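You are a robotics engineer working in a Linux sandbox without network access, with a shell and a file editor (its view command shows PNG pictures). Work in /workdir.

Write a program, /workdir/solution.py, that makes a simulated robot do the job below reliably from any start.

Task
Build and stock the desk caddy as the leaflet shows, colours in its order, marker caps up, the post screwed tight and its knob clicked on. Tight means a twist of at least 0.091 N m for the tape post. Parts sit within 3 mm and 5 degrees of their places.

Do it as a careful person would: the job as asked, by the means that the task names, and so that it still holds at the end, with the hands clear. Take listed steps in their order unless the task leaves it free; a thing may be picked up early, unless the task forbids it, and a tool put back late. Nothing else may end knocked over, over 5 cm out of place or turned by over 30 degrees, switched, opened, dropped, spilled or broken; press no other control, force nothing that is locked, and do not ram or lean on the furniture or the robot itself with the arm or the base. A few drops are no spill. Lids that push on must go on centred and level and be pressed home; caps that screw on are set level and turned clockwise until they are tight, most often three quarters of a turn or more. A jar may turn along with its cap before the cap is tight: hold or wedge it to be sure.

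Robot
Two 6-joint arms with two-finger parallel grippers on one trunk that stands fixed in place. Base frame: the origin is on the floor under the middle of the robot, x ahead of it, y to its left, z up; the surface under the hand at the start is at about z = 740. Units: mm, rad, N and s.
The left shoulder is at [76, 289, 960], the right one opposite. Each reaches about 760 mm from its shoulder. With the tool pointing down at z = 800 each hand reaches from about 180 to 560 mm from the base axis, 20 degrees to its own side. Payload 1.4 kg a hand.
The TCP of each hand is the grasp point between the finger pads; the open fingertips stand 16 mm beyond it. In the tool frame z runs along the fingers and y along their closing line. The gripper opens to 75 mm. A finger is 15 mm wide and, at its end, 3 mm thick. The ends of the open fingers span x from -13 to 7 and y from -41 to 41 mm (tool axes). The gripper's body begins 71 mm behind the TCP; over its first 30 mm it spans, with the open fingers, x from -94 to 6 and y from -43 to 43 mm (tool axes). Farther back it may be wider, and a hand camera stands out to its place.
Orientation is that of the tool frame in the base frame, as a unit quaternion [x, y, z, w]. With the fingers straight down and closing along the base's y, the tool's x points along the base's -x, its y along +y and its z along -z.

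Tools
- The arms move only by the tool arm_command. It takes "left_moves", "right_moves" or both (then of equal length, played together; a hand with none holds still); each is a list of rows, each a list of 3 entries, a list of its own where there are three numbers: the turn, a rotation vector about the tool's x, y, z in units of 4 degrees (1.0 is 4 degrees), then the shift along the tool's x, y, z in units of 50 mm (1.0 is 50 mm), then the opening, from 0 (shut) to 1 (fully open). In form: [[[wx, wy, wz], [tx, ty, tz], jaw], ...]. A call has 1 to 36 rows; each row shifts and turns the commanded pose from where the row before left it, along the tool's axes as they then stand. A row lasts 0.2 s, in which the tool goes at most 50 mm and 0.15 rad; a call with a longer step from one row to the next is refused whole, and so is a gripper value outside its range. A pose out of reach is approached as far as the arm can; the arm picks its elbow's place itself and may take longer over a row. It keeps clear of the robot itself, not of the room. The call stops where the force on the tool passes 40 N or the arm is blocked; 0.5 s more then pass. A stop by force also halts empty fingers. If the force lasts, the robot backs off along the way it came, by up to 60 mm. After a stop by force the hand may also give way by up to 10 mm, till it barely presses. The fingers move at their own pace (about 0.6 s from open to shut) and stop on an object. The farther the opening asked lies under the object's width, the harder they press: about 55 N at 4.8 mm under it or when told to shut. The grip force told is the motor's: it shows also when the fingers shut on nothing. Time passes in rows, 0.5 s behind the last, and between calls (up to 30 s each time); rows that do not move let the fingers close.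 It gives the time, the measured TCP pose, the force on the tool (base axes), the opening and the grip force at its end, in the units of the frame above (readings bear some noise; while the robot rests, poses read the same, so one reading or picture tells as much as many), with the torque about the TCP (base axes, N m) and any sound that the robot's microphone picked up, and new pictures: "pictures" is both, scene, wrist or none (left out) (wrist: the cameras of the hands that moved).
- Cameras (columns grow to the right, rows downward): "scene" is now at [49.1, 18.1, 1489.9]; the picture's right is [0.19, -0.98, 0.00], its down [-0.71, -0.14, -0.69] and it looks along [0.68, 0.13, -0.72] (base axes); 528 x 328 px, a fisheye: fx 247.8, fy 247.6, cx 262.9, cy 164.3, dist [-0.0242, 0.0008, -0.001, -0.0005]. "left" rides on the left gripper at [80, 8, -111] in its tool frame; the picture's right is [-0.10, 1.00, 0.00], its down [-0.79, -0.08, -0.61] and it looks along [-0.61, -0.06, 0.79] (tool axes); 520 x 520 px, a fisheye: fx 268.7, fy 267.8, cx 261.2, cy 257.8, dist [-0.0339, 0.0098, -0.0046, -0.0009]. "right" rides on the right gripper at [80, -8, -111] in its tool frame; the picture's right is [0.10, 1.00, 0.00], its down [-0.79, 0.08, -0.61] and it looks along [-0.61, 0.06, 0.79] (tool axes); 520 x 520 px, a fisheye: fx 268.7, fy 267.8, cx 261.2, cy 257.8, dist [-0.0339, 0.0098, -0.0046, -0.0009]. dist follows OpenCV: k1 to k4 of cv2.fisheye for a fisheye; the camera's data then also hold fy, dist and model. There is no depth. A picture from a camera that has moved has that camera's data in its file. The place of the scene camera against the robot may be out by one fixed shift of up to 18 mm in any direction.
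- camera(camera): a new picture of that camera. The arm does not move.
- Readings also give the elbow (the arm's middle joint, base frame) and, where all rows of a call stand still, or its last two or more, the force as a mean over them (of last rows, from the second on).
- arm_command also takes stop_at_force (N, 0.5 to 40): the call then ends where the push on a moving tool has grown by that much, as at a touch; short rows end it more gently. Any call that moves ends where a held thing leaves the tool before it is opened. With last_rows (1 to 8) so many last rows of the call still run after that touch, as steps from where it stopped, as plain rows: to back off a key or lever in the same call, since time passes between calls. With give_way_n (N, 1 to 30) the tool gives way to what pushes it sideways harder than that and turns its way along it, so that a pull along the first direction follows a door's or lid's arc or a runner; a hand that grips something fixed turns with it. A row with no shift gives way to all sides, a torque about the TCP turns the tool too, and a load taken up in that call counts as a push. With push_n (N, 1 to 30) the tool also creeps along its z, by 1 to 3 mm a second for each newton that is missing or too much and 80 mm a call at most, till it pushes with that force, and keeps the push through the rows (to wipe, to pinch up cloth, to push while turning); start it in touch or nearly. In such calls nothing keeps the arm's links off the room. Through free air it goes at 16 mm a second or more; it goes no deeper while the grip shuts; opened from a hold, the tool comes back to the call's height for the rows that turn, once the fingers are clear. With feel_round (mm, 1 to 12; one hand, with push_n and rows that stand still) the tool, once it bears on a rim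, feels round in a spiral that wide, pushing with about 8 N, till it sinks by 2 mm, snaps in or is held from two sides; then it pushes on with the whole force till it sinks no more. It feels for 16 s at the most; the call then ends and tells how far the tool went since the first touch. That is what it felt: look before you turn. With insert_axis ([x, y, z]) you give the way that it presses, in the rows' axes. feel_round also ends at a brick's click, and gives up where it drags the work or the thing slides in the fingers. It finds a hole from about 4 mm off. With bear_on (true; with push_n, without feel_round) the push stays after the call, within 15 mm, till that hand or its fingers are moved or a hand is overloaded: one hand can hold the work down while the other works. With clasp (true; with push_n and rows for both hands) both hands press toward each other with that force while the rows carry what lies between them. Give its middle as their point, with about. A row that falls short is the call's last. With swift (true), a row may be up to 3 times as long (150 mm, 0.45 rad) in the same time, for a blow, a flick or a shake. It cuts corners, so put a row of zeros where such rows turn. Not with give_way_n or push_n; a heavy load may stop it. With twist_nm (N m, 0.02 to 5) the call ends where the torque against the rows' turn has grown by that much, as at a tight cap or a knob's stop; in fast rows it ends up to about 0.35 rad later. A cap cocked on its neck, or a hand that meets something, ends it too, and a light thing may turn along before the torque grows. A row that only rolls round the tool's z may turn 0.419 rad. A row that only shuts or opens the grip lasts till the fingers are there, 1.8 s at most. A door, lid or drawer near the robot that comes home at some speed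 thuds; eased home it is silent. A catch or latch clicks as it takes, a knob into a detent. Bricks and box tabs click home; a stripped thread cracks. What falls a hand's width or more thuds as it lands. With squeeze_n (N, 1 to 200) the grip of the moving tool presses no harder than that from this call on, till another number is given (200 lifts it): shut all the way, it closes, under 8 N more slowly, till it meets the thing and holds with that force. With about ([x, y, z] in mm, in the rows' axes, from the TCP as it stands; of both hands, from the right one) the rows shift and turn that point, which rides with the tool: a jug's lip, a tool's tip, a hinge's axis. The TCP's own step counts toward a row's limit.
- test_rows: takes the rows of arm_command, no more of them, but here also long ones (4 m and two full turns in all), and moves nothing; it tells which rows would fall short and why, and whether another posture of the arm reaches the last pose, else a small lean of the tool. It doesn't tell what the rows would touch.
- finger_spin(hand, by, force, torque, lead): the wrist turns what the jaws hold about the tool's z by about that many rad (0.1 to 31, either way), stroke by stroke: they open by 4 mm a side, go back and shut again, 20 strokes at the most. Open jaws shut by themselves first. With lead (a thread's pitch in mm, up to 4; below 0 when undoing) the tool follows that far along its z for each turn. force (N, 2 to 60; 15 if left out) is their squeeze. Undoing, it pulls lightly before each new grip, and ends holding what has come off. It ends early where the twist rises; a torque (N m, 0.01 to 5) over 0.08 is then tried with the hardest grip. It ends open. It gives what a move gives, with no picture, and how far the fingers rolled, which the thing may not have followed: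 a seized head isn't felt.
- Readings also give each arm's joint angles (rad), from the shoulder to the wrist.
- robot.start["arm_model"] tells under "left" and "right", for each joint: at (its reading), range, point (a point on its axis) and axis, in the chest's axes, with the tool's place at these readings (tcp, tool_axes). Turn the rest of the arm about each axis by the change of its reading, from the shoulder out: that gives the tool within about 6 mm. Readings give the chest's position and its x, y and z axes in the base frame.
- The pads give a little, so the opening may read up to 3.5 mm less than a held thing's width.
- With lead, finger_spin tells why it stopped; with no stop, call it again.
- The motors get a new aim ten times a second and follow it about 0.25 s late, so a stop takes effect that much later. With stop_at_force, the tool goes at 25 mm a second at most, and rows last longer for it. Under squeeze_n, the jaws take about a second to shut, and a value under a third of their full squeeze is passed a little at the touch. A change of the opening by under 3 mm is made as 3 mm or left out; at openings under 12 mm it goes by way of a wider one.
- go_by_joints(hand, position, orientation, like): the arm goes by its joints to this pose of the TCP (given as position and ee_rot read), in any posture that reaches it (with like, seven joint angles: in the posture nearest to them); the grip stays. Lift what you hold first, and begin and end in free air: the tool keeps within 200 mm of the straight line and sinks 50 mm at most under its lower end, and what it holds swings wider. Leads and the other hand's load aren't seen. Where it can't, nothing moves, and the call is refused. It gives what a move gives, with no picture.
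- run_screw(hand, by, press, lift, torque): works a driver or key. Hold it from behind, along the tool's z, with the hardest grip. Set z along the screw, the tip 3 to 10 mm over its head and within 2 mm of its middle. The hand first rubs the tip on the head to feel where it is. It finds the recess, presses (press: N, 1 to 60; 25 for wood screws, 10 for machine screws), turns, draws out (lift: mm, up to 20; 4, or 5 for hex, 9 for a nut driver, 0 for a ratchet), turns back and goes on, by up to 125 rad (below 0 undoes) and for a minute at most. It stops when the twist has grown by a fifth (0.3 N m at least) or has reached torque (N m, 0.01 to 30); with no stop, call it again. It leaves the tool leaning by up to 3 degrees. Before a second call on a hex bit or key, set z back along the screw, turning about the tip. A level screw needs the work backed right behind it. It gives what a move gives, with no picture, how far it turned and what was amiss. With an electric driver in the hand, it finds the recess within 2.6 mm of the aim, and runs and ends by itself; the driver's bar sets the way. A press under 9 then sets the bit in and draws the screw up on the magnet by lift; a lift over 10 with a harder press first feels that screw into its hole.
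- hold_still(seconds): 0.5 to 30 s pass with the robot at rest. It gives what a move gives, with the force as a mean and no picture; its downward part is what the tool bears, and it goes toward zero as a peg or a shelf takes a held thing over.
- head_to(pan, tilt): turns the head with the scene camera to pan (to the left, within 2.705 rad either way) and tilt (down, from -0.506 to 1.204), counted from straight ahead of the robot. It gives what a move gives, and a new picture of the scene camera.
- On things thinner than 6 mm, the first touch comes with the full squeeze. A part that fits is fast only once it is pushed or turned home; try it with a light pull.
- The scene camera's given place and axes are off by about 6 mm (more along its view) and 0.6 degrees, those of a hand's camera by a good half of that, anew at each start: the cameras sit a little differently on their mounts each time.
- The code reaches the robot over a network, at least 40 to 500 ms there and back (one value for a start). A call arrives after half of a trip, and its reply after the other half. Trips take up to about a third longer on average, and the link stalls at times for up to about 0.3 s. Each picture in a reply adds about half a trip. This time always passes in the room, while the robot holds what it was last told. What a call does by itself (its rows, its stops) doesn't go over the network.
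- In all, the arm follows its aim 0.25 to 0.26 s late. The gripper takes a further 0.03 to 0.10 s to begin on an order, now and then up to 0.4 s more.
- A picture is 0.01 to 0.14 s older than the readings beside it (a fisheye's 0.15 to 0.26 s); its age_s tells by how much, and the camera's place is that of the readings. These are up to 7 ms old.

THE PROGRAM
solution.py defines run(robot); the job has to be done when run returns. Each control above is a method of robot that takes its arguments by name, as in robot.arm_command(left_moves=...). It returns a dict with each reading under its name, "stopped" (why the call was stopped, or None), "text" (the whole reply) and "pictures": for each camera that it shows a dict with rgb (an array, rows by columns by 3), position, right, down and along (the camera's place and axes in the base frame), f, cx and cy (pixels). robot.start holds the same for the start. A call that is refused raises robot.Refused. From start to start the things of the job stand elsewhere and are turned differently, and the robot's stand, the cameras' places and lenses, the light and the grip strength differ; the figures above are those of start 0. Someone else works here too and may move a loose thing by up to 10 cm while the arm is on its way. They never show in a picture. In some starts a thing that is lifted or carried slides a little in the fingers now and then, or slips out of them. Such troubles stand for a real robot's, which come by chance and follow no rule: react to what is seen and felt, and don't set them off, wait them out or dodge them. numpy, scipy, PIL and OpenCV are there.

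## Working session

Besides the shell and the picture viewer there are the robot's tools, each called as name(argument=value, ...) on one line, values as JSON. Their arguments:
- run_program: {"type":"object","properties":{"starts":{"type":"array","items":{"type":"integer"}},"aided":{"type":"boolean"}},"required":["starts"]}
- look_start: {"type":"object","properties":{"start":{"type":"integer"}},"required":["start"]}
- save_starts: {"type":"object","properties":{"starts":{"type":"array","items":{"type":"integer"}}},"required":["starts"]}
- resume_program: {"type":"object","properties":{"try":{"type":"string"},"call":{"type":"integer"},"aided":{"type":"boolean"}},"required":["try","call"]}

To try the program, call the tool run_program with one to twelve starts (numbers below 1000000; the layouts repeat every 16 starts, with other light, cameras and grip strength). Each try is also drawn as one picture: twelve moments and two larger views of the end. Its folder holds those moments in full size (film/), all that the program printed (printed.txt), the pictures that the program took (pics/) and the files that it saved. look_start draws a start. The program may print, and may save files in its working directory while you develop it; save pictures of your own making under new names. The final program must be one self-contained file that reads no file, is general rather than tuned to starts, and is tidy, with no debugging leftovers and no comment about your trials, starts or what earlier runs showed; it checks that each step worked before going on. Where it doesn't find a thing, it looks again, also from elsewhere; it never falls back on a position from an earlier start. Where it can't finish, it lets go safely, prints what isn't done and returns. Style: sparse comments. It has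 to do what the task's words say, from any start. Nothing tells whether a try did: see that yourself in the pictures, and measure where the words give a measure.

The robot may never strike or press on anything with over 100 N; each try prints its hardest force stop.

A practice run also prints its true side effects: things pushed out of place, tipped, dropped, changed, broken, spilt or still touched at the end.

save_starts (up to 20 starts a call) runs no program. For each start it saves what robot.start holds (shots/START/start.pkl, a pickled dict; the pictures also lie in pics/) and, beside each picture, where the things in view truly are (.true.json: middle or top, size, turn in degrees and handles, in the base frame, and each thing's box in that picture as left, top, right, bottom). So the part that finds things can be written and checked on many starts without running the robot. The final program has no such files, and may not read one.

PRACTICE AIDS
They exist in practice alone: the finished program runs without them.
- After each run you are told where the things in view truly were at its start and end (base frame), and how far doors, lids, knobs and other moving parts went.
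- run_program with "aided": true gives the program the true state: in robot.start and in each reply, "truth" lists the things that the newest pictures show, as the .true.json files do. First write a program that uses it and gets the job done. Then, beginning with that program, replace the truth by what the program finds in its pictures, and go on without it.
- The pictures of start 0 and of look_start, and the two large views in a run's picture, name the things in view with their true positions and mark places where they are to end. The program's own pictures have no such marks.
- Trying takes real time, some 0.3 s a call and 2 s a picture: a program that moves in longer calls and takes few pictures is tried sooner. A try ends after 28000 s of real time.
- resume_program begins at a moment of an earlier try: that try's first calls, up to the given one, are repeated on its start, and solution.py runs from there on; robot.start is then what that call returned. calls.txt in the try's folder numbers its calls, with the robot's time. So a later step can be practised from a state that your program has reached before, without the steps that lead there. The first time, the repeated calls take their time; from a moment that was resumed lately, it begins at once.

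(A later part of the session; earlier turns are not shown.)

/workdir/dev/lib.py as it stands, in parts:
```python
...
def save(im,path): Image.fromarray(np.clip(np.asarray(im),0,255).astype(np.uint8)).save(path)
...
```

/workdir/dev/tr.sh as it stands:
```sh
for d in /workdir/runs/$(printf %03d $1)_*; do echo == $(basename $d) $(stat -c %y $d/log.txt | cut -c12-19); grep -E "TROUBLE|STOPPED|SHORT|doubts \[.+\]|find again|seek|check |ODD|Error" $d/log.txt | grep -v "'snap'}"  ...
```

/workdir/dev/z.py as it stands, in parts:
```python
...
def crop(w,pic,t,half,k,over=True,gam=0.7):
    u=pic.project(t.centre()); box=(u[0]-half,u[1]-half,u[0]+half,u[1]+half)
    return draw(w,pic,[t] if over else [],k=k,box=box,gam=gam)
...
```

run_program(starts=[212,213,214,215,217,218,219,220,225,227,233,241])

```text
start 212: the program ran to its end; ended at 1406 s after 798 calls; force stops 0; side effects: none; picture: runs/047_start212/film.png
truly, at the start (base frame, mm): caddy base middle [473.0, 23.0, 753.0], turned -76.0 degrees; long caddy wall middle [305.0, 50.0, 772.0], turned -84.0 degrees; long caddy wall middle [346.0, 55.0, 772.0], turned -84.0 degrees; caddy cross wall middle [499.0, 388.0, 777.0], turned 4.0 degrees; caddy cross wall middle [502.0, 350.0, 777.0], turned 4.0 degrees; caddy cross wall middle [505.0, 312.0, 777.0], turned 4.0 degrees; caddy cross wall middle [507.0, 275.0, 777.0], turned 4.0 degrees; marker plate middle [329.0, 331.0, 748.0], turned -155.0 degrees; red felt marker middle [499.0, -262.0, 805.0], turned -97.0 degrees; blue felt marker middle [511.0, -171.0, 805.0], turned -97.0 degrees; green felt marker middle [505.0, -216.0, 805.0], turned -97.0 degrees; yellow memo block middle [600.0, 333.0, 779.0], turned 58.0 degrees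; pink memo block middle [323.0, 201.0, 779.0], turned 88.0 degrees; purple tape roll middle [724.0, -217.0, 747.0], turned 99.0 degrees; orange tape roll middle [375.0, -244.0, 747.0], turned -53.0 degrees; black tape roll middle [275.0, -138.0, 747.0], turned -121.0 degrees
truly, at the end (base frame, mm): caddy base middle [467.0, 20.0, 753.0], turned -79.0 degrees; long caddy wall middle [436.0, 52.0, 776.0], turned -79.0 degrees; long caddy wall middle [485.0, 62.0, 776.0], turned -78.0 degrees; caddy cross wall middle [476.0, -23.0, 787.0], turned 11.0 degrees; caddy cross wall middle [456.0, 80.0, 787.0], turned 12.0 degrees; caddy cross wall middle [450.0, 108.0, 787.0], turned 11.0 degrees; caddy cross wall middle [444.0, 137.0, 787.0], turned 11.0 degrees; marker plate middle [466.0, 29.0, 806.0], turned 102.0 degrees; red felt marker middle [460.0, 60.0, 816.0], turned -123.0 degrees; blue felt marker middle [467.0, 29.0, 816.0], turned -124.0 degrees; green felt marker middle [473.0, -1.0, 816.0], turned -124.0 degrees; yellow memo block middle [446.0, 124.0, 793.0], turned -78.0 degrees; pink memo block middle [452.0, 94.0, 793.0], turned 102.0 degrees; purple tape roll middle [488.0, -83.0, 761.0], turned 147.0 degrees; orange tape roll middle [489.0, -83.0, 776.0], turned -42.0 degrees; black tape roll middle [488.0, -84.0, 791.0], turned -29.0 degrees
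The caddy is built and stocked.

start 213: the program ran to its end; ended at 1426 s after 769 calls; force stops 0; side effects: none; picture: runs/047_start213/film.png
truly, at the start (base frame, mm): caddy base middle [487.0, 33.0, 753.0], turned -83.0 degrees; long caddy wall middle [317.0, 101.0, 772.0], turned -96.0 degrees; long caddy wall middle [359.0, 96.0, 772.0], turned -96.0 degrees; caddy cross wall middle [560.0, 366.0, 777.0], turned 10.0 degrees; caddy cross wall middle [566.0, 328.0, 777.0], turned 10.0 degrees; caddy cross wall middle [573.0, 291.0, 777.0], turned 10.0 degrees; caddy cross wall middle [579.0, 254.0, 777.0], turned 10.0 degrees; marker plate middle [389.0, 292.0, 748.0], turned 51.0 degrees; red felt marker middle [411.0, -251.0, 805.0], turned -103.0 degrees; blue felt marker middle [432.0, -161.0, 805.0], turned -103.0 degrees; green felt marker middle [422.0, -206.0, 805.0], turned -103.0 degrees; yellow memo block middle [298.0, 263.0, 779.0], turned 20.0 degrees; pink memo block middle [323.0, 394.0, 779.0], turned 65.0 degrees; purple tape roll middle [397.0, -329.0, 747.0], turned 179.0 degrees; orange tape roll middle [590.0, -306.0, 747.0], turned 111.0 degrees; black tape roll middle [315.0, -243.0, 747.0], turned -81.0 degrees
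truly, at the end (base frame, mm): caddy base middle [489.0, 33.0, 753.0], turned -83.0 degrees; long caddy wall middle [459.0, 67.0, 775.0], turned -83.0 degrees; long caddy wall middle [509.0, 73.0, 776.0], turned -83.0 degrees; caddy cross wall middle [495.0, -11.0, 787.0], turned 7.0 degrees; caddy cross wall middle [481.0, 94.0, 787.0], turned 7.0 degrees; caddy cross wall middle [477.0, 123.0, 787.0], turned 7.0 degrees; caddy cross wall middle [474.0, 151.0, 787.0], turned 7.0 degrees; marker plate middle [490.0, 41.0, 806.0], turned -83.0 degrees; red felt marker middle [485.0, 73.0, 816.0], turned -158.0 degrees; blue felt marker middle [489.0, 42.0, 816.0], turned -157.0 degrees; green felt marker middle [494.0, 10.0, 816.0], turned -143.0 degrees; yellow memo block middle [474.0, 137.0, 793.0], turned -83.0 degrees; pink memo block middle [478.0, 106.0, 793.0], turned -83.0 degrees; purple tape roll middle [503.0, -73.0, 761.0], turned 158.0 degrees; orange tape roll middle [502.0, -71.0, 776.0], turned 137.0 degrees; black tape roll middle [502.0, -72.0, 791.0], turned 120.0 degrees
The caddy is built and stocked.

start 214: the program ran to its end; ended at 1582 s after 800 calls; force stops 0; side effects: none; picture: runs/047_start214/film.png
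truly, at the start (base frame, mm): caddy base middle [485.0, 99.0, 753.0], turned -83.0 degrees; long caddy wall middle [290.0, 134.0, 772.0], turned -79.0 degrees; long caddy wall middle [331.0, 142.0, 772.0], turned -79.0 degrees; caddy cross wall middle [414.0, 409.0, 777.0], turned 27.0 degrees; caddy cross wall middle [431.0, 375.0, 777.0], turned 27.0 degrees; caddy cross wall middle [448.0, 341.0, 777.0], turned 27.0 degrees; caddy cross wall middle [466.0, 307.0, 777.0], turned 27.0 degrees; marker plate middle [290.0, 461.0, 748.0], turned -31.0 degrees; red felt marker middle [530.0, -216.0, 805.0], turned -90.0 degrees; blue felt marker middle [530.0, -124.0, 805.0], turned -90.0 degrees; green felt marker middle [530.0, -170.0, 805.0], turned -90.0 degrees; yellow memo block middle [310.0, 306.0, 779.0], turned -141.0 degrees; pink memo block middle [636.0, 432.0, 779.0], turned -93.0 degrees; purple tape roll middle [354.0, -86.0, 747.0], turned 179.0 degrees; orange tape roll middle [281.0, -94.0, 747.0], turned 48.0 degrees; black tape roll middle [656.0, -209.0, 747.0], turned -94.0 degrees
truly, at the end (base frame, mm): caddy base middle [488.0, 94.0, 753.0], turned -83.0 degrees; long caddy wall middle [459.0, 128.0, 775.0], turned -83.0 degrees; long caddy wall middle [509.0, 135.0, 776.0], turned -83.0 degrees; caddy cross wall middle [493.0, 50.0, 787.0], turned 7.0 degrees; caddy cross wall middle [481.0, 155.0, 787.0], turned 7.0 degrees; caddy cross wall middle [477.0, 184.0, 787.0], turned 7.0 degrees; caddy cross wall middle [474.0, 213.0, 787.0], turned 7.0 degrees; marker plate middle [488.0, 104.0, 806.0], turned -83.0 degrees; red felt marker middle [484.0, 135.0, 815.0], turned 22.0 degrees; blue felt marker middle [488.0, 103.0, 815.0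], turned -144.0 degrees; green felt marker middle [492.0, 72.0, 815.0], turned -128.0 degrees; yellow memo block middle [474.0, 199.0, 793.0], turned -83.0 degrees; pink memo block middle [478.0, 169.0, 793.0], turned -83.0 degrees; purple tape roll middle [500.0, -11.0, 761.0], turned -176.0 degrees; black tape roll middle [501.0, -11.0, 791.0], turned -146.0 degrees; white tape roll middle [500.0, -11.0, 806.0], turned -140.0 degrees
The caddy is built and stocked.

start 215: the program ran to its end; ended at 1685 s after 812 calls; force stops 0; side effects: none; picture: runs/047_start215/film.png
truly, at the start (base frame, mm): caddy base middle [544.0, -81.0, 753.0], turned -87.0 degrees; long caddy wall middle [367.0, 44.0, 772.0], turned -98.0 degrees; long caddy wall middle [409.0, 38.0, 772.0], turned -98.0 degrees; caddy cross wall middle [549.0, 266.0, 777.0], turned -3.0 degrees; caddy cross wall middle [547.0, 228.0, 777.0], turned -3.0 degrees; caddy cross wall middle [545.0, 190.0, 777.0], turned -3.0 degrees; caddy cross wall middle [544.0, 152.0, 777.0], turned -3.0 degrees; marker plate middle [647.0, 325.0, 748.0], turned 90.0 degrees; red felt marker middle [551.0, -367.0, 805.0], turned -78.0 degrees; blue felt marker middle [532.0, -277.0, 805.0], turned -78.0 degrees; green felt marker middle [542.0, -322.0, 805.0], turned -78.0 degrees; yellow memo block middle [455.0, 193.0, 779.0], turned 136.0 degrees; pink memo block middle [305.0, 233.0, 779.0], turned -168.0 degrees; purple tape roll middle [313.0, -372.0, 747.0], turned 59.0 degrees; orange tape roll middle [426.0, -177.0, 747.0], turned -135.0 degrees; black tape roll middle [355.0, -293.0, 747.0], turned 63.0 degrees
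truly, at the end (base frame, mm): caddy base middle [544.0, -80.0, 753.0], turned -87.0 degrees; long caddy wall middle [517.0, -44.0, 775.0], turned -87.0 degrees; long caddy wall middle [567.0, -41.0, 776.0], turned -87.0 degrees; caddy cross wall middle [546.0, -124.0, 787.0], turned -177.0 degrees; caddy cross wall middle [541.0, -18.0, 787.0], turned 3.0 degrees; caddy cross wall middle [539.0, 11.0, 787.0], turned 3.0 degrees; caddy cross wall middle [538.0, 39.0, 787.0], turned 3.0 degrees; marker plate middle [545.0, -71.0, 806.0], turned 93.0 degrees; red felt marker middle [542.0, -39.0, 816.0], turned 32.0 degrees; blue felt marker middle [544.0, -71.0, 816.0], turned -12.0 degrees; green felt marker middle [547.0, -103.0, 815.0], turned -27.0 degrees; yellow memo block middle [537.0, 26.0, 793.0], turned 93.0 degrees; pink memo block middle [539.0, -5.0, 793.0], turned 93.0 degrees; purple tape roll middle [548.0, -186.0, 761.0], turned -14.0 degrees; orange tape roll middle [549.0, -186.0, 776.0], turned -176.0 degrees; black tape roll middle [549.0, -185.0, 791.0], turned -176.0 degrees
The caddy is built and stocked.

start 217: the program ran to its end; ended at 1451 s after 768 calls; force stops 0; side effects: none; picture: runs/047_start217/film.png
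truly, at the start (base frame, mm): caddy base middle [493.0, 114.0, 753.0], turned -85.0 degrees; long caddy wall middle [310.0, 95.0, 772.0], turned -108.0 degrees; long caddy wall middle [350.0, 82.0, 772.0], turned -108.0 degrees; caddy cross wall middle [554.0, 414.0, 777.0], turned 15.0 degrees; caddy cross wall middle [564.0, 378.0, 777.0], turned 15.0 degrees; caddy cross wall middle [573.0, 341.0, 777.0], turned 15.0 degrees; caddy cross wall middle [583.0, 304.0, 777.0], turned 15.0 degrees; marker plate middle [351.0, 409.0, 748.0], turned -107.0 degrees; red felt marker middle [496.0, -246.0, 805.0], turned -101.0 degrees; blue felt marker middle [513.0, -156.0, 805.0], turned -101.0 degrees; green felt marker middle [505.0, -201.0, 805.0], turned -101.0 degrees; yellow memo block middle [280.0, 234.0, 779.0], turned 56.0 degrees; pink memo block middle [406.0, 296.0, 779.0], turned -2.0 degrees; purple tape roll middle [264.0, -151.0, 747.0], turned 111.0 degrees; orange tape roll middle [298.0, -239.0, 747.0], turned -26.0 degrees; black tape roll middle [333.0, -105.0, 747.0], turned 96.0 degrees
truly, at the end (base frame, mm): caddy base middle [505.0, 100.0, 753.0], turned -87.0 degrees; long caddy wall middle [478.0, 137.0, 776.0], turned -86.0 degrees; caddy cross wall middle [502.0, 162.0, 787.0], turned 4.0 degrees; caddy cross wall middle [500.0, 190.0, 787.0], turned 4.0 degrees; caddy cross wall middle [498.0, 219.0, 787.0], turned 4.0 degrees; caddy cross wall middle [508.0, 56.0, 787.0], turned 3.0 degrees; marker plate middle [505.0, 108.0, 806.0], turned 93.0 degrees; red felt marker middle [504.0, 140.0, 816.0], turned -132.0 degrees; blue felt marker middle [505.0, 108.0, 816.0], turned -162.0 degrees; green felt marker middle [507.0,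 77.0, 815.0], turned -146.0 degrees; yellow memo block middle [497.0, 205.0, 793.0], turned 94.0 degrees; pink memo block middle [500.0, 176.0, 793.0], turned 93.0 degrees; purple tape roll middle [511.0, -6.0, 761.0], turned 38.0 degrees; orange tape roll middle [512.0, -5.0, 776.0], turned -68.0 degrees; black tape roll middle [513.0, -6.0, 791.0], turned 74.0 degrees; white tape roll middle [512.0, -5.0, 806.0], turned 143.0 degrees
The caddy is built and stocked.

start 218: the program ran to its end; ended at 1596 s after 806 calls; force stops 0; side effects: none; picture: runs/047_start218/film.png
truly, at the start (base frame, mm): caddy base middle [437.0, 44.0, 753.0], turned 84.0 degrees; long caddy wall middle [268.0, 89.0, 772.0], turned -97.0 degrees; long caddy wall middle [310.0, 83.0, 772.0], turned -97.0 degrees; caddy cross wall middle [461.0, 385.0, 777.0], turned 4.0 degrees; caddy cross wall middle [464.0, 347.0, 777.0], turned 4.0 degrees; caddy cross wall middle [466.0, 309.0, 777.0], turned 4.0 degrees; caddy cross wall middle [469.0, 271.0, 777.0], turned 4.0 degrees; marker plate middle [254.0, 288.0, 748.0], turned 47.0 degrees; red felt marker middle [426.0, -323.0, 805.0], turned -90.0 degrees; blue felt marker middle [425.0, -231.0, 805.0], turned -90.0 degrees; green felt marker middle [425.0, -277.0, 805.0], turned -90.0 degrees; yellow memo block middle [191.0, 102.0, 779.0], turned 175.0 degrees; pink memo block middle [295.0, 414.0, 779.0], turned -31.0 degrees; purple tape roll middle [341.0, -228.0, 747.0], turned 69.0 degrees; orange tape roll middle [328.0, -92.0, 747.0], turned 122.0 degrees; black tape roll middle [509.0, -352.0, 747.0], turned 114.0 degrees
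truly, at the end (base frame, mm): caddy base middle [434.0, 47.0, 753.0], turned 85.0 degrees; long caddy wall middle [405.0, 12.0, 775.0], turned 85.0 degrees; long caddy wall middle [455.0, 8.0, 775.0], turned 85.0 degrees; caddy cross wall middle [423.0, -71.0, 787.0], turned -5.0 degrees; caddy cross wall middle [426.0, -42.0, 787.0], turned -5.0 degrees; caddy cross wall middle [428.0, -14.0, 787.0], turned -5.0 degrees; caddy cross wall middle [438.0, 91.0, 787.0], turned -5.0 degrees; marker plate middle [434.0, 40.0, 806.0], turned -96.0 degrees; red felt marker middle [430.0, 7.0, 815.0], turned -140.0 degrees; blue felt marker middle [434.0, 40.0, 816.0], turned -95.0 degrees; green felt marker middle [437.0, 72.0, 816.0], turned -110.0 degrees; yellow memo block middle [424.0, -57.0, 793.0], turned -95.0 degrees; pink memo block middle [426.0, -27.0, 793.0], turned -95.0 degrees; purple tape roll middle [444.0, 153.0, 761.0], turned 34.0 degrees; orange tape roll middle [445.0, 153.0, 776.0], turned -80.0 degrees; black tape roll middle [444.0, 153.0, 791.0], turned 113.0 degrees
The caddy is built and stocked.

start 219: the program ran to its end; ended at 1747 s after 798 calls; force stops 0; side effects: none; picture: runs/047_start219/film.png
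truly, at the start (base frame, mm): caddy base middle [534.0, -22.0, 753.0], turned -93.0 degrees; long caddy wall middle [359.0, 13.0, 772.0], turned -100.0 degrees; long caddy wall middle [400.0, 5.0, 772.0], turned -100.0 degrees; caddy cross wall middle [581.0, 320.0, 777.0], turned -9.0 degrees; caddy cross wall middle [575.0, 283.0, 777.0], turned -9.0 degrees; caddy cross wall middle [569.0, 245.0, 777.0], turned -9.0 degrees; caddy cross wall middle [563.0, 207.0, 777.0], turned -9.0 degrees; marker plate middle [413.0, 336.0, 748.0], turned -29.0 degrees; red felt marker middle [544.0, -382.0, 805.0], turned -88.0 degrees; blue felt marker middle [541.0, -290.0, 805.0], turned -88.0 degrees; green felt marker middle [543.0, -336.0, 805.0], turned -88.0 degrees; yellow memo block middle [361.0, 223.0, 779.0], turned 83.0 degrees; pink memo block middle [301.0, 333.0, 779.0], turned 121.0 degrees; purple tape roll middle [462.0, -374.0, 747.0], turned -65.0 degrees; orange tape roll middle [315.0, -313.0, 747.0], turned 59.0 degrees; black tape roll middle [320.0, -436.0, 747.0], turned 131.0 degrees
truly, at the end (base frame, mm): caddy base middle [535.0, -19.0, 753.0], turned -95.0 degrees; long caddy wall middle [563.0, 16.0, 776.0], turned -95.0 degrees; long caddy wall middle [513.0, 20.0, 775.0], turned -95.0 degrees; caddy cross wall middle [531.0, -63.0, 787.0], turned -5.0 degrees; caddy cross wall middle [540.0, 42.0, 787.0], turned -5.0 degrees; caddy cross wall middle [542.0, 71.0, 787.0], turned -5.0 degrees; caddy cross wall middle [545.0, 100.0, 787.0], turned -5.0 degrees; marker plate middle [536.0, -12.0, 806.0], turned -95.0 degrees; red felt marker middle [539.0, 21.0, 816.0], turned 25.0 degrees; blue felt marker middle [536.0, -11.0, 816.0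], turned -20.0 degrees; green felt marker middle [534.0, -43.0, 815.0], turned -20.0 degrees; yellow memo block middle [542.0, 86.0, 793.0], turned 85.0 degrees; pink memo block middle [539.0, 57.0, 793.0], turned 85.0 degrees; purple tape roll middle [526.0, -125.0, 761.0], turned -25.0 degrees; orange tape roll middle [527.0, -125.0, 776.0], turned -22.0 degrees; black tape roll middle [527.0, -125.0, 791.0], turned 49.0 degrees
The caddy is built and stocked.

start 220: the program ran to its end; ended at 1601 s after 763 calls; force stops 0; side effects: none; picture: runs/047_start220/film.png
truly, at the start (base frame, mm): caddy base middle [467.0, 129.0, 753.0], turned -99.0 degrees; long caddy wall middle [297.0, 164.0, 772.0], turned -90.0 degrees; long caddy wall middle [339.0, 164.0, 772.0], turned -90.0 degrees; caddy cross wall middle [574.0, 472.0, 777.0], turned -27.0 degrees; caddy cross wall middle [556.0, 438.0, 777.0], turned -27.0 degrees; caddy cross wall middle [539.0, 404.0, 777.0], turned -27.0 degrees; caddy cross wall middle [522.0, 370.0, 777.0], turned -27.0 degrees; marker plate middle [315.0, 489.0, 748.0], turned 155.0 degrees; red felt marker middle [512.0, -199.0, 805.0], turned -96.0 degrees; blue felt marker middle [521.0, -107.0, 805.0], turned -96.0 degrees; green felt marker middle [517.0, -153.0, 805.0], turned -96.0 degrees; yellow memo block middle [346.0, 336.0, 779.0], turned 64.0 degrees; pink memo block middle [422.0, 421.0, 779.0], turned 11.0 degrees; purple tape roll middle [330.0, -302.0, 747.0], turned 13.0 degrees; orange tape roll middle [319.0, -94.0, 747.0], turned -61.0 degrees; black tape roll middle [428.0, -181.0, 747.0], turned 136.0 degrees
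truly, at the end (base frame, mm): caddy base middle [467.0, 127.0, 753.0], turned -99.0 degrees; long caddy wall middle [448.0, 168.0, 775.0], turned -99.0 degrees; long caddy wall middle [498.0, 160.0, 776.0], turned -99.0 degrees; caddy cross wall middle [460.0, 83.0, 787.0], turned -9.0 degrees; caddy cross wall middle [477.0, 188.0, 787.0], turned -9.0 degrees; caddy cross wall middle [481.0, 216.0, 787.0], turned -9.0 degrees; caddy cross wall middle [486.0, 244.0, 787.0], turned -9.0 degrees; marker plate middle [469.0, 136.0, 806.0], turned -99.0 degrees; red felt marker middle [473.0, 168.0, 816.0], turned -128.0 degrees; blue felt marker middle [469.0, 137.0, 815.0], turned -144.0 degrees; green felt marker middle [464.0, 105.0, 815.0], turned -144.0 degrees; yellow memo block middle [482.0, 229.0, 793.0], turned 81.0 degrees; pink memo block middle [478.0, 201.0, 793.0], turned -99.0 degrees; purple tape roll middle [451.0, 22.0, 761.0], turned -57.0 degrees; orange tape roll middle [450.0, 22.0, 776.0], turned 112.0 degrees; black tape roll middle [450.0, 22.0, 791.0], turned -26.0 degrees
The caddy is built and stocked.

start 225: the program ran to its end; ended at 2627 s after 861 calls; force stops 0; side effects: caddy post on the floor; picture: runs/047_start225/film.png
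truly, at the start (base frame, mm): caddy base middle [481.0, 1.0, 753.0], turned -80.0 degrees; long caddy wall middle [297.0, -19.0, 772.0], turned -94.0 degrees; long caddy wall middle [339.0, -22.0, 772.0], turned -94.0 degrees; caddy cross wall middle [566.0, 337.0, 777.0], turned -3.0 degrees; caddy cross wall middle [564.0, 299.0, 777.0], turned -3.0 degrees; caddy cross wall middle [562.0, 261.0, 777.0], turned -3.0 degrees; caddy cross wall middle [560.0, 224.0, 777.0], turned -3.0 degrees; marker plate middle [412.0, 301.0, 748.0], turned -134.0 degrees; red felt marker middle [580.0, -332.0, 805.0], turned -83.0 degrees; blue felt marker middle [569.0, -241.0, 805.0], turned -83.0 degrees; green felt marker middle [574.0, -287.0, 805.0], turned -83.0 degrees; yellow memo block middle [359.0, 166.0, 779.0], turned 26.0 degrees; pink memo block middle [533.0, 424.0, 779.0], turned -16.0 degrees; purple tape roll middle [317.0, -311.0, 747.0], turned 131.0 degrees; orange tape roll middle [372.0, -419.0, 747.0], turned 98.0 degrees; black tape roll middle [410.0, -351.0, 747.0], turned -91.0 degrees
truly, at the end (base frame, mm): caddy base middle [481.0, 0.0, 753.0], turned -80.0 degrees; long caddy wall middle [450.0, 33.0, 775.0], turned -80.0 degrees; long caddy wall middle [499.0, 42.0, 775.0], turned -80.0 degrees; caddy cross wall middle [488.0, -43.0, 787.0], turned 10.0 degrees; caddy cross wall middle [465.0, 89.0, 787.0], turned 10.0 degrees; caddy cross wall middle [461.0, 117.0, 787.0], turned 10.0 degrees; marker plate middle [480.0, 8.0, 806.0], turned 100.0 degrees; red felt marker middle [580.0, -332.0, 805.0], turned -83.0 degrees; blue felt marker middle [569.0, -241.0, 805.0], turned -83.0 degrees; green felt marker middle [574.0, -287.0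, 805.0], turned -83.0 degrees; yellow memo block middle [359.0, 166.0, 779.0], turned 26.0 degrees; pink memo block middle [533.0, 424.0, 779.0], turned -16.0 degrees; purple tape roll middle [317.0, -311.0, 747.0], turned 131.0 degrees; orange tape roll middle [372.0, -419.0, 747.0], turned 98.0 degrees; black tape roll middle [410.0, -351.0, 747.0], turned -91.0 degrees; white tape roll middle [310.0, -173.0, 747.0], turned 115.0 degrees
Giving up: the right hand was stopped on its way
Not done: post, purple roll, orange roll, black roll, white roll, knob, yellow memo, pink memo, red marker, blue marker, green marker

start 227: the program ran to its end; ended at 1600 s after 797 calls; force stops 0; side effects: none; picture: runs/047_start227/film.png
truly, at the start (base frame, mm): caddy base middle [529.0, 76.0, 753.0], turned -104.0 degrees; long caddy wall middle [336.0, 41.0, 772.0], turned -72.0 degrees; long caddy wall middle [376.0, 54.0, 772.0], turned -72.0 degrees; caddy cross wall middle [493.0, 395.0, 777.0], turned 7.0 degrees; caddy cross wall middle [498.0, 357.0, 777.0], turned 7.0 degrees; caddy cross wall middle [503.0, 319.0, 777.0], turned 7.0 degrees; caddy cross wall middle [507.0, 281.0, 777.0], turned 7.0 degrees; marker plate middle [375.0, 381.0, 748.0], turned -77.0 degrees; red felt marker middle [558.0, -208.0, 805.0], turned -93.0 degrees; blue felt marker middle [563.0, -116.0, 805.0], turned -93.0 degrees; green felt marker middle [561.0, -162.0, 805.0], turned -93.0 degrees; yellow memo block middle [542.0, 464.0, 779.0], turned 6.0 degrees; pink memo block middle [390.0, 278.0, 779.0], turned -154.0 degrees; purple tape roll middle [476.0, -136.0, 747.0], turned 105.0 degrees; orange tape roll middle [379.0, -117.0, 747.0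], turned 34.0 degrees; black tape roll middle [545.0, -336.0, 747.0], turned -42.0 degrees
truly, at the end (base frame, mm): caddy base middle [533.0, 78.0, 753.0], turned -103.0 degrees; long caddy wall middle [517.0, 121.0, 775.0], turned -103.0 degrees; long caddy wall middle [567.0, 110.0, 776.0], turned -103.0 degrees; caddy cross wall middle [560.0, 194.0, 787.0], turned -13.0 degrees; caddy cross wall middle [554.0, 166.0, 787.0], turned -13.0 degrees; caddy cross wall middle [548.0, 138.0, 787.0], turned -13.0 degrees; caddy cross wall middle [524.0, 35.0, 787.0], turned -13.0 degrees; marker plate middle [537.0, 88.0, 806.0], turned -103.0 degrees; red felt marker middle [544.0, 119.0, 816.0], turned -103.0 degrees; blue felt marker middle [537.0, 87.0, 816.0], turned -148.0 degrees; green felt marker middle [531.0, 57.0, 816.0], turned -133.0 degrees; yellow memo block middle [555.0, 180.0, 793.0], turned -103.0 degrees; pink memo block middle [549.0, 152.0, 793.0], turned -103.0 degrees; purple tape roll middle [510.0, -25.0, 761.0], turned 137.0 degrees; orange tape roll middle [510.0, -24.0, 776.0], turned 66.0 degrees; black tape roll middle [511.0, -25.0, 791.0], turned -9.0 degrees
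The caddy is built and stocked.

start 233: the program ran to its end; ended at 1741 s after 871 calls; force stops 0; side effects: none; picture: runs/047_start233/film.png
truly, at the start (base frame, mm): caddy base middle [493.0, 114.0, 753.0], turned -85.0 degrees; long caddy wall middle [310.0, 95.0, 772.0], turned -108.0 degrees; long caddy wall middle [350.0, 82.0, 772.0], turned -108.0 degrees; caddy cross wall middle [554.0, 414.0, 777.0], turned 15.0 degrees; caddy cross wall middle [564.0, 378.0, 777.0], turned 15.0 degrees; caddy cross wall middle [573.0, 341.0, 777.0], turned 15.0 degrees; caddy cross wall middle [583.0, 304.0, 777.0], turned 15.0 degrees; marker plate middle [351.0, 409.0, 748.0], turned -107.0 degrees; red felt marker middle [496.0, -246.0, 805.0], turned -101.0 degrees; blue felt marker middle [513.0, -156.0, 805.0], turned -101.0 degrees; green felt marker middle [505.0, -201.0, 805.0], turned -101.0 degrees; yellow memo block middle [280.0, 234.0, 779.0], turned 56.0 degrees; pink memo block middle [406.0, 296.0, 779.0], turned -2.0 degrees; purple tape roll middle [264.0, -151.0, 747.0], turned 111.0 degrees; orange tape roll middle [298.0, -239.0, 747.0], turned -26.0 degrees; black tape roll middle [333.0, -105.0, 747.0], turned 96.0 degrees
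truly, at the end (base frame, mm): caddy base middle [510.0, 92.0, 753.0], turned -88.0 degrees; long caddy wall middle [483.0, 128.0, 776.0], turned -88.0 degrees; long caddy wall middle [533.0, 130.0, 775.0], turned -88.0 degrees; caddy cross wall middle [505.0, 211.0, 787.0], turned 2.0 degrees; caddy cross wall middle [506.0, 182.0, 787.0], turned 2.0 degrees; caddy cross wall middle [507.0, 153.0, 787.0], turned 2.0 degrees; caddy cross wall middle [512.0, 48.0, 787.0], turned 2.0 degrees; marker plate middle [510.0, 101.0, 806.0], turned 93.0 degrees; red felt marker middle [507.0, 133.0, 816.0], turned -133.0 degrees; blue felt marker middle [509.0, 101.0, 816.0], turned -148.0 degrees; green felt marker middle [512.0, 69.0, 815.0], turned -148.0 degrees; yellow memo block middle [506.0, 196.0, 793.0], turned 92.0 degrees; pink memo block middle [506.0, 167.0, 793.0], turned 93.0 degrees; purple tape roll middle [514.0, -14.0, 761.0], turned 41.0 degrees; orange tape roll middle [515.0, -14.0, 776.0], turned -114.0 degrees; black tape roll middle [515.0, -14.0, 791.0], turned 83.0 degrees
The caddy is built and stocked.

start 241: the program ran to its end; ended at 1703 s after 860 calls; force stops 0; side effects: none; picture: runs/047_start241/film.png
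truly, at the start (base frame, mm): caddy base middle [481.0, 1.0, 753.0], turned -80.0 degrees; long caddy wall middle [297.0, -19.0, 772.0], turned -94.0 degrees; long caddy wall middle [339.0, -22.0, 772.0], turned -94.0 degrees; caddy cross wall middle [566.0, 337.0, 777.0], turned -3.0 degrees; caddy cross wall middle [564.0, 299.0, 777.0], turned -3.0 degrees; caddy cross wall middle [562.0, 261.0, 777.0], turned -3.0 degrees; caddy cross wall middle [560.0, 224.0, 777.0], turned -3.0 degrees; marker plate middle [412.0, 301.0, 748.0], turned -134.0 degrees; red felt marker middle [580.0, -332.0, 805.0], turned -83.0 degrees; blue felt marker middle [569.0, -241.0, 805.0], turned -83.0 degrees; green felt marker middle [574.0, -287.0, 805.0], turned -83.0 degrees; yellow memo block middle [359.0, 166.0, 779.0], turned 26.0 degrees; pink memo block middle [533.0, 424.0, 779.0], turned -16.0 degrees; purple tape roll middle [317.0, -311.0, 747.0], turned 131.0 degrees; orange tape roll middle [372.0, -419.0, 747.0], turned 98.0 degrees; black tape roll middle [410.0, -351.0, 747.0], turned -91.0 degrees
truly, at the end (base frame, mm): caddy base middle [480.0, 1.0, 753.0], turned -81.0 degrees; long caddy wall middle [450.0, 34.0, 775.0], turned -81.0 degrees; long caddy wall middle [499.0, 42.0, 775.0], turned -81.0 degrees; caddy cross wall middle [461.0, 119.0, 787.0], turned 9.0 degrees; caddy cross wall middle [466.0, 90.0, 787.0], turned 9.0 degrees; caddy cross wall middle [470.0, 62.0, 787.0], turned 9.0 degrees; caddy cross wall middle [487.0, -43.0, 787.0], turned 9.0 degrees; marker plate middle [479.0, 9.0, 806.0], turned 99.0 degrees; red felt marker middle [474.0, 41.0, 816.0], turned -4.0 degrees; blue felt marker middle [479.0, 9.0, 816.0], turned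 -5.0 degrees; green felt marker middle [484.0, -24.0, 815.0], turned -51.0 degrees; yellow memo block middle [463.0, 104.0, 793.0], turned -81.0 degrees; pink memo block middle [467.0, 77.0, 793.0], turned -81.0 degrees; purple tape roll middle [497.0, -104.0, 761.0], turned 49.0 degrees; orange tape roll middle [498.0, -103.0, 776.0], turned 17.0 degrees; black tape roll middle [498.0, -104.0, 791.0], turned -170.0 degrees
The caddy is built and stocked.
```

```bash
cd /workdir && bash dev/tr.sh 47 9 110; awk '/checkpoint 7/{p=1} p' runs/047_start225/log.txt | grep -v "settle" | cut -c1-170 | head -90
```

```text
== 047_start212 04:11:40
== 047_start213 04:13:16
[79] TROUBLE the long wall is not down in its groove
== 047_start214 04:17:25
[218] TROUBLE the post is not where it was
[233] find again post (0.4) (0.0 -1.0 -0.1 483.5 0.0 -0.1 1.0 -271.3 -1.0 -0.0 0.0 753.2)
== 047_start215 04:14:57
== 047_start217 04:12:17
== 047_start218 04:15:38
[56] TROUBLE the long wall is not down in its groove
== 047_start219 04:17:27
== 047_start220 04:14:56
== 047_start225 04:40:34
[246] ODD {'heard': 'thud, thud'}
[247] TROUBLE the post is not where it was
[265] find again post (0.1 0.1 0.1 0.1 0.1 0.1 0.1 0.1 0.1 0.1 0.1 0.1 0.0 0.0 0.0 0.0 0.0 -0.0 -0.0) False
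[299] find again post (0.1 0.1 0.1 0.1 0.1 0.1 0.0 0.0 0.0 0.0 0.0 0.0 0.0 0.0 0.0 0.0 0.0 0.0 0.0 0.0 0.0 0.0
[299] TROUBLE the post is nowhere to be seen
[315] find again post (0.1 0.1 0.1 0.1 0.1 0.1 0.1 0.1 0.1 0.1 0.0 0.0 0.0 0.0 0.0 -0.0 -0.0) False
[350] find again post (0.1 0.1 0.1 0.1 0.1 0.1 0.1 0.1 0.1 0.1 0.1 0.1 0.0 0.0 0.0 0.0 0.0 0.0 0.0 0.0 0.0 0.0
[350] TROUBLE the post is nowhere to be seen
[366] find again post (0.1 0.1 0.1 0.1 0.1 0.1 0.0 0.0 0.0 0.0 0.0 0.0 -0.0) False
== 047_start227 04:18:07
[227] TROUBLE the plate does not go in
== 047_start233 04:17:51
[198] ODD {'stopped in row 4 (left hand)': 'the held thing left the tool; the commanded pose is now the measur
[198] STOPPED stopped in row 4 (left hand): the held thing left the tool; the commanded pose is now the measur
[198] TROUBLE the plate has slipped out of the hand
[215] find again plate (0.5) (0.4 -0.9 -0.0 384.6 0.9 0.4 -0.0 404.5 0.0 0.0 1.0 740.0)
[608] TROUBLE the white roll does not sit right
[627] TROUBLE the white roll is held up
[667] TROUBLE the white roll does not sit right
== 047_start241 04:18:05
[607] TROUBLE the white roll does not sit right
[820] TROUBLE the green marker does not go in
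[223] === checkpoint 7
[224] plan post right 1.89 lean 120.00 (-6.1 0.0 48.5) (270.0 121.4 753.2) 
[229]   sight post <e0.86 c0.15 s0.80 n126>
[231]   sight post <e0.88 c0.07 s0.80 n131>
[233]   at grasp (-0.3 1.0 0.3 -0.2 -0.1 -0.1)
[234]   width 25.40 grip 59.40
[236]   held <e0.78 c0.07 s0.72 n119> width 25.40 (0.0 0.1 -0.5 -0.1 0.5 -0.2)
[239]   approach <e0.78 c0.02 s0.64 n106> (-1.7 -0.6 14.0 -0.4 0.4 -0.1) grip (0.3 -0.1 -0.8 -0.1 0.6 -0.2)
[241]   approach <e0.76 c0.00 s0.65 n107> (-2.0 -2.2 -0.6 -0.3 0.3 0.0) grip (0.3 -0.2 -1.0 -0.1 0.5 -0.1)
[242]   ready (-0.8 -1.1 -0.7 -0.4 0.1 0.1)
[243]   stage -3.50 (-0.3 0.0 -0.8) (-0.2 1.1 2.6)
[243]   down (-0.3 0.0 -0.8 -0.0 0.1 -0.1) force (-0.2 1.1 2.6)
[246] ODD {'heard': 'thud, thud'}
[247]     miss post <e0.29 c0.00 s0.80 n127 NO> 1 far 153.18
[247]   sight post <e0.37 c0.00 s0.80 n129 NO>
[247] TROUBLE the post is not where it was
[265] find again post (0.1 0.1 0.1 0.1 0.1 0.1 0.1 0.1 0.1 0.1 0.1 0.1 0.0 0.0 0.0 0.0 0.0 -0.0 -0.0) False
[299] find again post (0.1 0.1 0.1 0.1 0.1 0.1 0.0 0.0 0.0 0.0 0.0 0.0 0.0 0.0 0.0 0.0 0.0 0.0 0.0 0.0 0.0 0.0 0.0 0.0 0.0 0.0 0.0 0.0 -0.0 -0.0 -0.0 -0.0) False
[299] TROUBLE the post is nowhere to be seen
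[315] find again post (0.1 0.1 0.1 0.1 0.1 0.1 0.1 0.1 0.1 0.1 0.0 0.0 0.0 0.0 0.0 -0.0 -0.0) False
[350] find again post (0.1 0.1 0.1 0.1 0.1 0.1 0.1 0.1 0.1 0.1 0.1 0.1 0.0 0.0 0.0 0.0 0.0 0.0 0.0 0.0 0.0 0.0 0.0 0.0 0.0 0.0 0.0 0.0 0.0 0.0 0.0 -0.0 -0.0) False
[350] TROUBLE the post is nowhere to be seen
[366] find again post (0.1 0.1 0.1 0.1 0.1 0.1 0.0 0.0 0.0 0.0 0.0 0.0 -0.0) False
[400] find again post (0.1 0.1 0.1 0.1 0.1 0.1 0.1 0.1 0.1 0.0 0.0 0.0 0.0 0.0 0.0 0.0 0.0 0.0 0.0 0.0 0.0 0.0 0.0 0.0 0.0 0.0 0.0 0.0 0.0 0.0 0.0 -0.0 -0.0) False
[400] TROUBLE the post is nowhere to be seen
[416] find again post (0.1 0.1 0.1 0.1 0.1 0.1 0.1 0.1 0.1 0.0 0.0 0.0 0.0 0.0 0.0 -0.0) False
[450] find again post (0.1 0.1 0.1 0.1 0.0 0.0 0.0 0.0 0.0 0.0 0.0 0.0 0.0 0.0 0.0 0.0 0.0 0.0 0.0 0.0 0.0 0.0 0.0 0.0 0.0 0.0 0.0 0.0 0.0 -0.0 -0.0 -0.0 -0.0 -0.0) False
[450] TROUBLE the post is nowhere to be seen
[466] find again post (0.1 0.1 0.1 0.1 0.1 0.1 0.1 0.1 0.1 0.1 0.0 0.0 0.0 0.0 0.0 0.0 -0.0) False
[500] find again post (0.1 0.1 0.1 0.1 0.1 0.1 0.1 0.1 0.1 0.1 0.1 0.1 0.0 0.0 0.0 0.0 0.0 0.0 0.0 0.0 0.0 0.0 0.0 0.0 0.0 0.0 0.0 0.0 0.0 0.0 0.0 -0.0 -0.0) False
[500] TROUBLE the post is nowhere to be seen
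[516] find again post (0.1 0.1 0.1 0.1 0.1 0.1 0.1 0.1 0.0 0.0 0.0 0.0 -0.0) False
[550] find again post (0.1 0.1 0.1 0.1 0.1 0.1 0.1 0.1 0.1 0.0 0.0 0.0 0.0 0.0 0.0 0.0 0.0 0.0 0.0 0.0 0.0 0.0 0.0 0.0 0.0 0.0 0.0 0.0 0.0 -0.0) False
[550] TROUBLE the post is nowhere to be seen
[566] find again post (0.1 0.1 0.1 0.1 0.1 0.1 0.1 0.0 0.0 0.0 0.0 0.0 0.0 -0.0) False
[600] find again post (0.1 0.1 0.1 0.1 0.1 0.1 0.1 0.1 0.0 0.0 0.0 0.0 0.0 0.0 0.0 0.0 0.0 0.0 0.0 0.0 0.0 0.0 0.0 0.0 0.0 0.0 0.0 0.0 0.0 0.0 0.0 0.0 0.0 0.0 -0.0 -0.0) 
[600] TROUBLE the post is nowhere to be seen
[616] find again post (0.1 0.1 0.1 0.1 0.1 0.1 0.1 0.0 0.0 0.0 -0.0) False
[650] find again post (0.1 0.1 0.1 0.1 0.1 0.1 0.1 0.1 0.1 0.0 0.0 0.0 0.0 0.0 0.0 0.0 0.0 0.0 0.0 0.0 0.0 0.0 0.0 0.0 0.0 0.0 0.0 0.0 0.0 0.0 0.0 -0.0) False
[650] TROUBLE the post is nowhere to be seen
[665] find again post (0.1 0.1 0.1 0.1 0.1 0.1 0.1 0.1 0.1 0.1 0.1 0.1 0.1 0.0 0.0 0.0 0.0 -0.0 -0.0) False
[699] find again post (0.1 0.1 0.1 0.1 0.1 0.1 0.1 0.1 0.0 0.0 0.0 0.0 0.0 0.0 0.0 0.0 0.0 0.0 0.0 0.0 0.0 0.0 0.0 0.0 0.0 0.0 0.0 0.0 0.0 0.0 0.0 0.0 -0.0 -0.0) False
[699] TROUBLE the post is nowhere to be seen
[715] find again post (0.1 0.1 0.1 0.1 0.1 0.1 0.1 0.1 0.1 0.0 0.0 0.0 0.0 0.0 -0.0) False
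[749] find again post (0.1 0.1 0.1 0.1 0.1 0.1 0.1 0.1 0.1 0.1 0.1 0.1 0.1 0.0 0.0 0.0 0.0 0.0 0.0 0.0 0.0 0.0 0.0 0.0 0.0 0.0 0.0 0.0 0.0 -0.0 -0.0) False
[749] TROUBLE the post is nowhere to be seen
[765] find again post (0.1 0.1 0.1 0.1 0.1 0.1 0.1 0.1 0.1 0.1 0.1 -0.0 -0.0) False
[799] find again post (0.1 0.1 0.1 0.1 0.1 0.1 0.1 0.1 0.1 0.1 0.1 0.1 0.1 0.0 0.0 0.0 0.0 0.0 0.0 0.0 0.0 0.0 0.0 0.0 0.0 0.0 0.0 0.0 0.0 0.0 0.0 0.0 0.0 0.0 0.0 -0.0 -0
[799] TROUBLE the post is nowhere to be seen
[815] find again post (0.1 0.1 0.1 0.1 0.1 0.1 0.1 0.0 0.0 0.0 0.0 0.0 -0.0) False
[849] find again post (0.2) (-0.0 1.0 0.0 116.4 -0.0 0.0 -1.0 482.8 -1.0 -0.0 0.0 753.2)
[849] ends post 0.00 -0.70
[854] SHORT (125.0 46.3 -37.8 -41.9 -7.3 -8.2)
[854] TROUBLE the right hand was stopped on its way
```

```bash
cd /workdir && grep -E "ends|find post" runs/047_start2{25,41,14,17,33}/log.txt | grep post | cut -c1-100; python - <<'EOT'
from PIL import Image, ImageDraw
S=Image.new('RGB',(3*600,2*600))
for i,c in enumerate((229,231,236,239,241,247)):
    im=Image.open(f'runs/047_start225/ov/{c:04d}.jpg').crop((170,300,870,1000)).resize((600,600),Image.LANCZOS); ImageDraw.Draw(im).text((4,4),str(c),fill='yellow'); S.paste(im,(i%3*600,i//3*600))
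S.save('tmp/a.png')
EOT
sed -n 1,400p dev/src/h_plan.py | sed -n 1,110p
```

```text
runs/047_start225/log.txt:[33] find post (31.7)
runs/047_start225/log.txt:[33] ends post 7.97 0.48
runs/047_start225/log.txt:[849] ends post 0.00 -0.70
runs/047_start241/log.txt:[33] find post (26.9)
runs/047_start241/log.txt:[33] ends post 11.05 -1.14
runs/047_start214/log.txt:[33] find post (43.5)
runs/047_start214/log.txt:[33] ends post 39.42 -0.05
runs/047_start214/log.txt:[233] ends post 36.30 2.02
runs/047_start217/log.txt:[33] find post (29.3)
runs/047_start217/log.txt:[33] ends post -1.73 14.96
runs/047_start233/log.txt:[33] find post (34.1)
runs/047_start233/log.txt:[33] ends post 25.16 -1.19
# ---------------------------------------------------------------- clearance, paths and grasps

PAD, BACK_OFF = np.array([0.0, 0, 7]), 45.0
SPINS = np.array([flat(0, 0, 0, a) for a in np.arange(24) * np.pi / 12])
SYMMETRIES = {"long wall": SPINS[:1], "cross wall": SPINS[::12], "plate": SPINS[::12], "memo": SPINS[::12], "base": SPINS[:1],
              "post": SPINS, "knob": SPINS, "roll": SPINS, "marker": SPINS}
Grasp = namedtuple("Grasp", "tool width opening cost slack skew", defaults=[0.0, np.zeros(3)])
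Reach = namedtuple("Reach", "score tool symmetry")
Meeting = namedtuple("Meeting", "score given taken symmetry pose")


class Trouble(Exception):
    """A step has not worked; it may be tried again."""


def pinches(closing, up, width, spare, points, leans, flips=(1,), lean_cost=0.5):
    """Grasps across an axis at some points (x, y, z and a cost), leaning about that axis by so many degrees."""
    grasps = []
    for (*point, cost), lean, flip in product(points, leans, flips):
        z, y = rot(closing, lean * DEG) @ -up, flip * closing
        R = np.array([np.cross(y, z), y, z]).T
        grasps.append(Grasp(frame(point - R @ PAD, R), width, min(FULL_OPENING, width + spare), cost + lean_cost * min(abs(lean) / 45, 1.5) ** 1.5))
    return grasps


def awkward(grasps, variants):
    """Grasps for tight spots: shallower, with another opening, less room, or askew by some degrees about the thing's axes."""
    return [g._replace(tool=g.tool @ frame(-back * Z), opening=opening, slack=slack, skew=sign * np.multiply(skew, DEG),
                       cost=g.cost + 0.5 + norm(skew) / 40 + back / 15 + slack / 3)
            for g, (back, opening, skew), slack in product(grasps, variants, (0.0, 3.0)) for sign in (1, -1)[:1 + any(skew)]]


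def by_the_edges(height, places):
    """Grasps for a wall that lies flat, with the very tips of the fingers."""
    return [grasp._replace(slack=slack, cost=grasp.cost + slack / 3) for side, slack in product((1, -1), (2.0, 5.0)) for grasp in pinches(
        Z, side * Y, height, 16, [(x, 7.6 * side, height / 2, 0) for x in places], range(-45, 46, 15), (1, -1), 1.0)]


def before_shutting(grasp):
    """The tool's pose against the thing at first; a thing that is taken askew turns as the jaws shut."""
    return turned(grasp.tool, grasp.skew, apply(grasp.tool, PAD)) if grasp.skew.any() else grasp.tool


LEANS, ALL_ROUND, SQUARE = [*range(-50, 51, 10), -45, 45], [*range(-180, 180, 10), -135, -45, 45, 135], (0, 0, 0)
GRASPS = {
    "long wall": pinches(Y, Z, 5, 20, [(x, 0, WALL_TOP - 13, abs(x) / 60) for x in (-38, -6, 3, 15, 30, 50)], LEANS, (1, -1)),
    "cross wall": pinches(Y, Z, 5, 18, [(0, 0, 55, 0), (-13, 0, 54, 0.3), (13, 0, 54, 0.3)], LEANS),
    "plate": pinches(Y, Z, 55.4, 20, [(x, 0, 16, abs(x) / 50) for x in (-30, -15, 0, 15, 30)], LEANS, lean_cost=0.8),
    "memo": pinches(Y, Z, 41.6, 24, [(0, 0, 71, 0)], LEANS) + pinches(X, Z, 20.7, 24, [(0, 0, 71, 0.2), (0, 0, 76, 0.6)], LEANS),
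    "post": pinches(Y, Z, 2 * POST_RADIUS, 24, [(0, 0, z, 0) for z in (24, 38, 52)], ALL_ROUND, lean_cost=0.2),
    "knob": pinches(Y, Z, 2 * KNOB_RADIUS, 24, [(0, 0, 11, 0), (0, 0, 12, 0.1), (0, 0, 13.5, 0.3)], LEANS),
    "roll": pinches(Y, Z, 42, 24, [(0, 0, 11.5, 0), (0, 0, 13.5, 0.2)], LEANS),
    "marker": pinches(Y, Z, 2 * MARKER_RADIUS, 20, [(0, 0, 108, 0), (0, 0, 92, 0.3), (0, 0, 78, 0.6)], LEANS),
}
AWKWARD = {
    "long wall": by_the_edges(WALL_TOP, (-38, -8, 15, 40)),
    "cross wall": by_the_edges(65.8, (-12, 0, 12)),
    "plate": awkward(GRASPS["plate"], [(0, 75, (roll, 0, yaw)) for yaw in (0, 12, 24) for roll in (0, 7, -7)[:2 + bool(yaw)]])
    + awkward(pinches(Y, Z, 55.4, 0, [(x, 0, z, 0) for x, z in ((-30, 5), (0, 5), (30, 5), (-35, 11), (35, 11))], ALL_ROUND), [(0, 75, SQUARE)]),
    "memo": [grasp for axis, width in ((Y, 41.6), (X, 20.7)) for grasp in awkward(
        pinches(axis, Z, width, 0, [(0, 0, z, 0) for z in (20, 45, 68)], ALL_ROUND), [(back, width + 20, SQUARE) for back in (0, 4)])],
    "post": awkward(GRASPS["post"], [(5, 41, SQUARE), (0, 52, 15 * X), (5, 48, 15 * X), (4, 60, 30 * X)]),
    "knob": awkward(pinches(Y, Z, 2 * KNOB_RADIUS, 0, [(0, 0, z, 0) for z in (7, 12)], ALL_ROUND), [(0, 55, SQUARE), (4, 49, SQUARE), (4, 49, 7 * Z)]),
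    "roll": awkward(pinches(Y, Z, 42, 0, [(0, 0, z, 0) for z in (8, 12.5)], ALL_ROUND), [(0, 60, SQUARE), (4, 53, SQUARE), (4, 53, 7 * Z)]),
    "marker": awkward(pinches(Y, Z, 2 * MARKER_RADIUS, 0, [(0, 0, z, 0) for z in (45, 70, 98)], ALL_ROUND), [(back, 30, SQUARE) for back in (4, 6.5)]),
}
GRASPS = {kind: grasps + [grasp._replace(slack=2.5, cost=grasp.cost + 1.4) for grasp in grasps] for kind, grasps in GRASPS.items()}
SCREWING = pinches(Y, Z, 2 * POST_RADIUS, 24, [(0, 0, 52, 0)], range(-40, 41, 10), lean_cost=1.5)


def ease(arm, tools):
    """How comfortably an arm reaches poses: 1 at best, negative if it doesn't; and the readings there."""
    q, spare = arm.joints_to(tools)
    room = np.minimum(q - JOINT_LOW, JOINT_HIGH - q) - (0.04, 0.04, 0.04, 0.04, 0.25, 0.05)
    return np.minimum(np.minimum((spare - 7) / 30, room.min(-1) / 0.25), 1), q


def mast_gap(P):
    return norm(P[..., :2] - MAST) - 70


def trunk_gap(side, P):
    """How far points are from the robot's deck and mast and from the arm's own shoulder."""
    beyond = np.stack([P[..., 0], np.abs(P[..., 1]), P[..., 2]], -1) - DECK_CORNER
    return np.min([norm(np.maximum(beyond, 0)) + np.minimum(beyond.max(-1), 0), mast_gap(P), norm(P[..., :2] - shoulder(side)[:2]) - 68], 0)


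def in_view(arm, tool, point):
    return not DECK.hides(apply(tool, arm.camera.local[:3, 3]), point[None], 5.0)[0]


def hand_solids(width):
    """The hand's convex bodies, each with its pose in the tool's axes and the room that it needs."""
    fingers = [(solid, frame(sign * width / 2 * Y), room) for kind, sign in (("left finger", -1), ("right finger", 1))
               for solid, room in zip(SHAPES[kind].solids, (1.0, 1.5, 3.0))]
    return fingers + [(solid, np.eye(4), 5.0) for solid in SHAPES["palm"].solids]


def carried(thing, local):
    return [(solid, local, 0.0) for solid in thing.shape.solids]


class Obstacles:
    """What one arm may hit, as points."""

    def __init__(self, arm, without=(), more=(), other_arm=True):
        self.arm, world = arm, arm.world
        holders = (None,) + (tuple(a for a in world.arms if a is not arm) if other_arm else ())
        clouds = [apply(t.pose(), t.shape.skin) for t in world.things if t.root().parent in holders and t not in without]
        clouds += [apply(pose, solid.coat) for other in holders[1:] for _, solid, pose in other.solids()]
```

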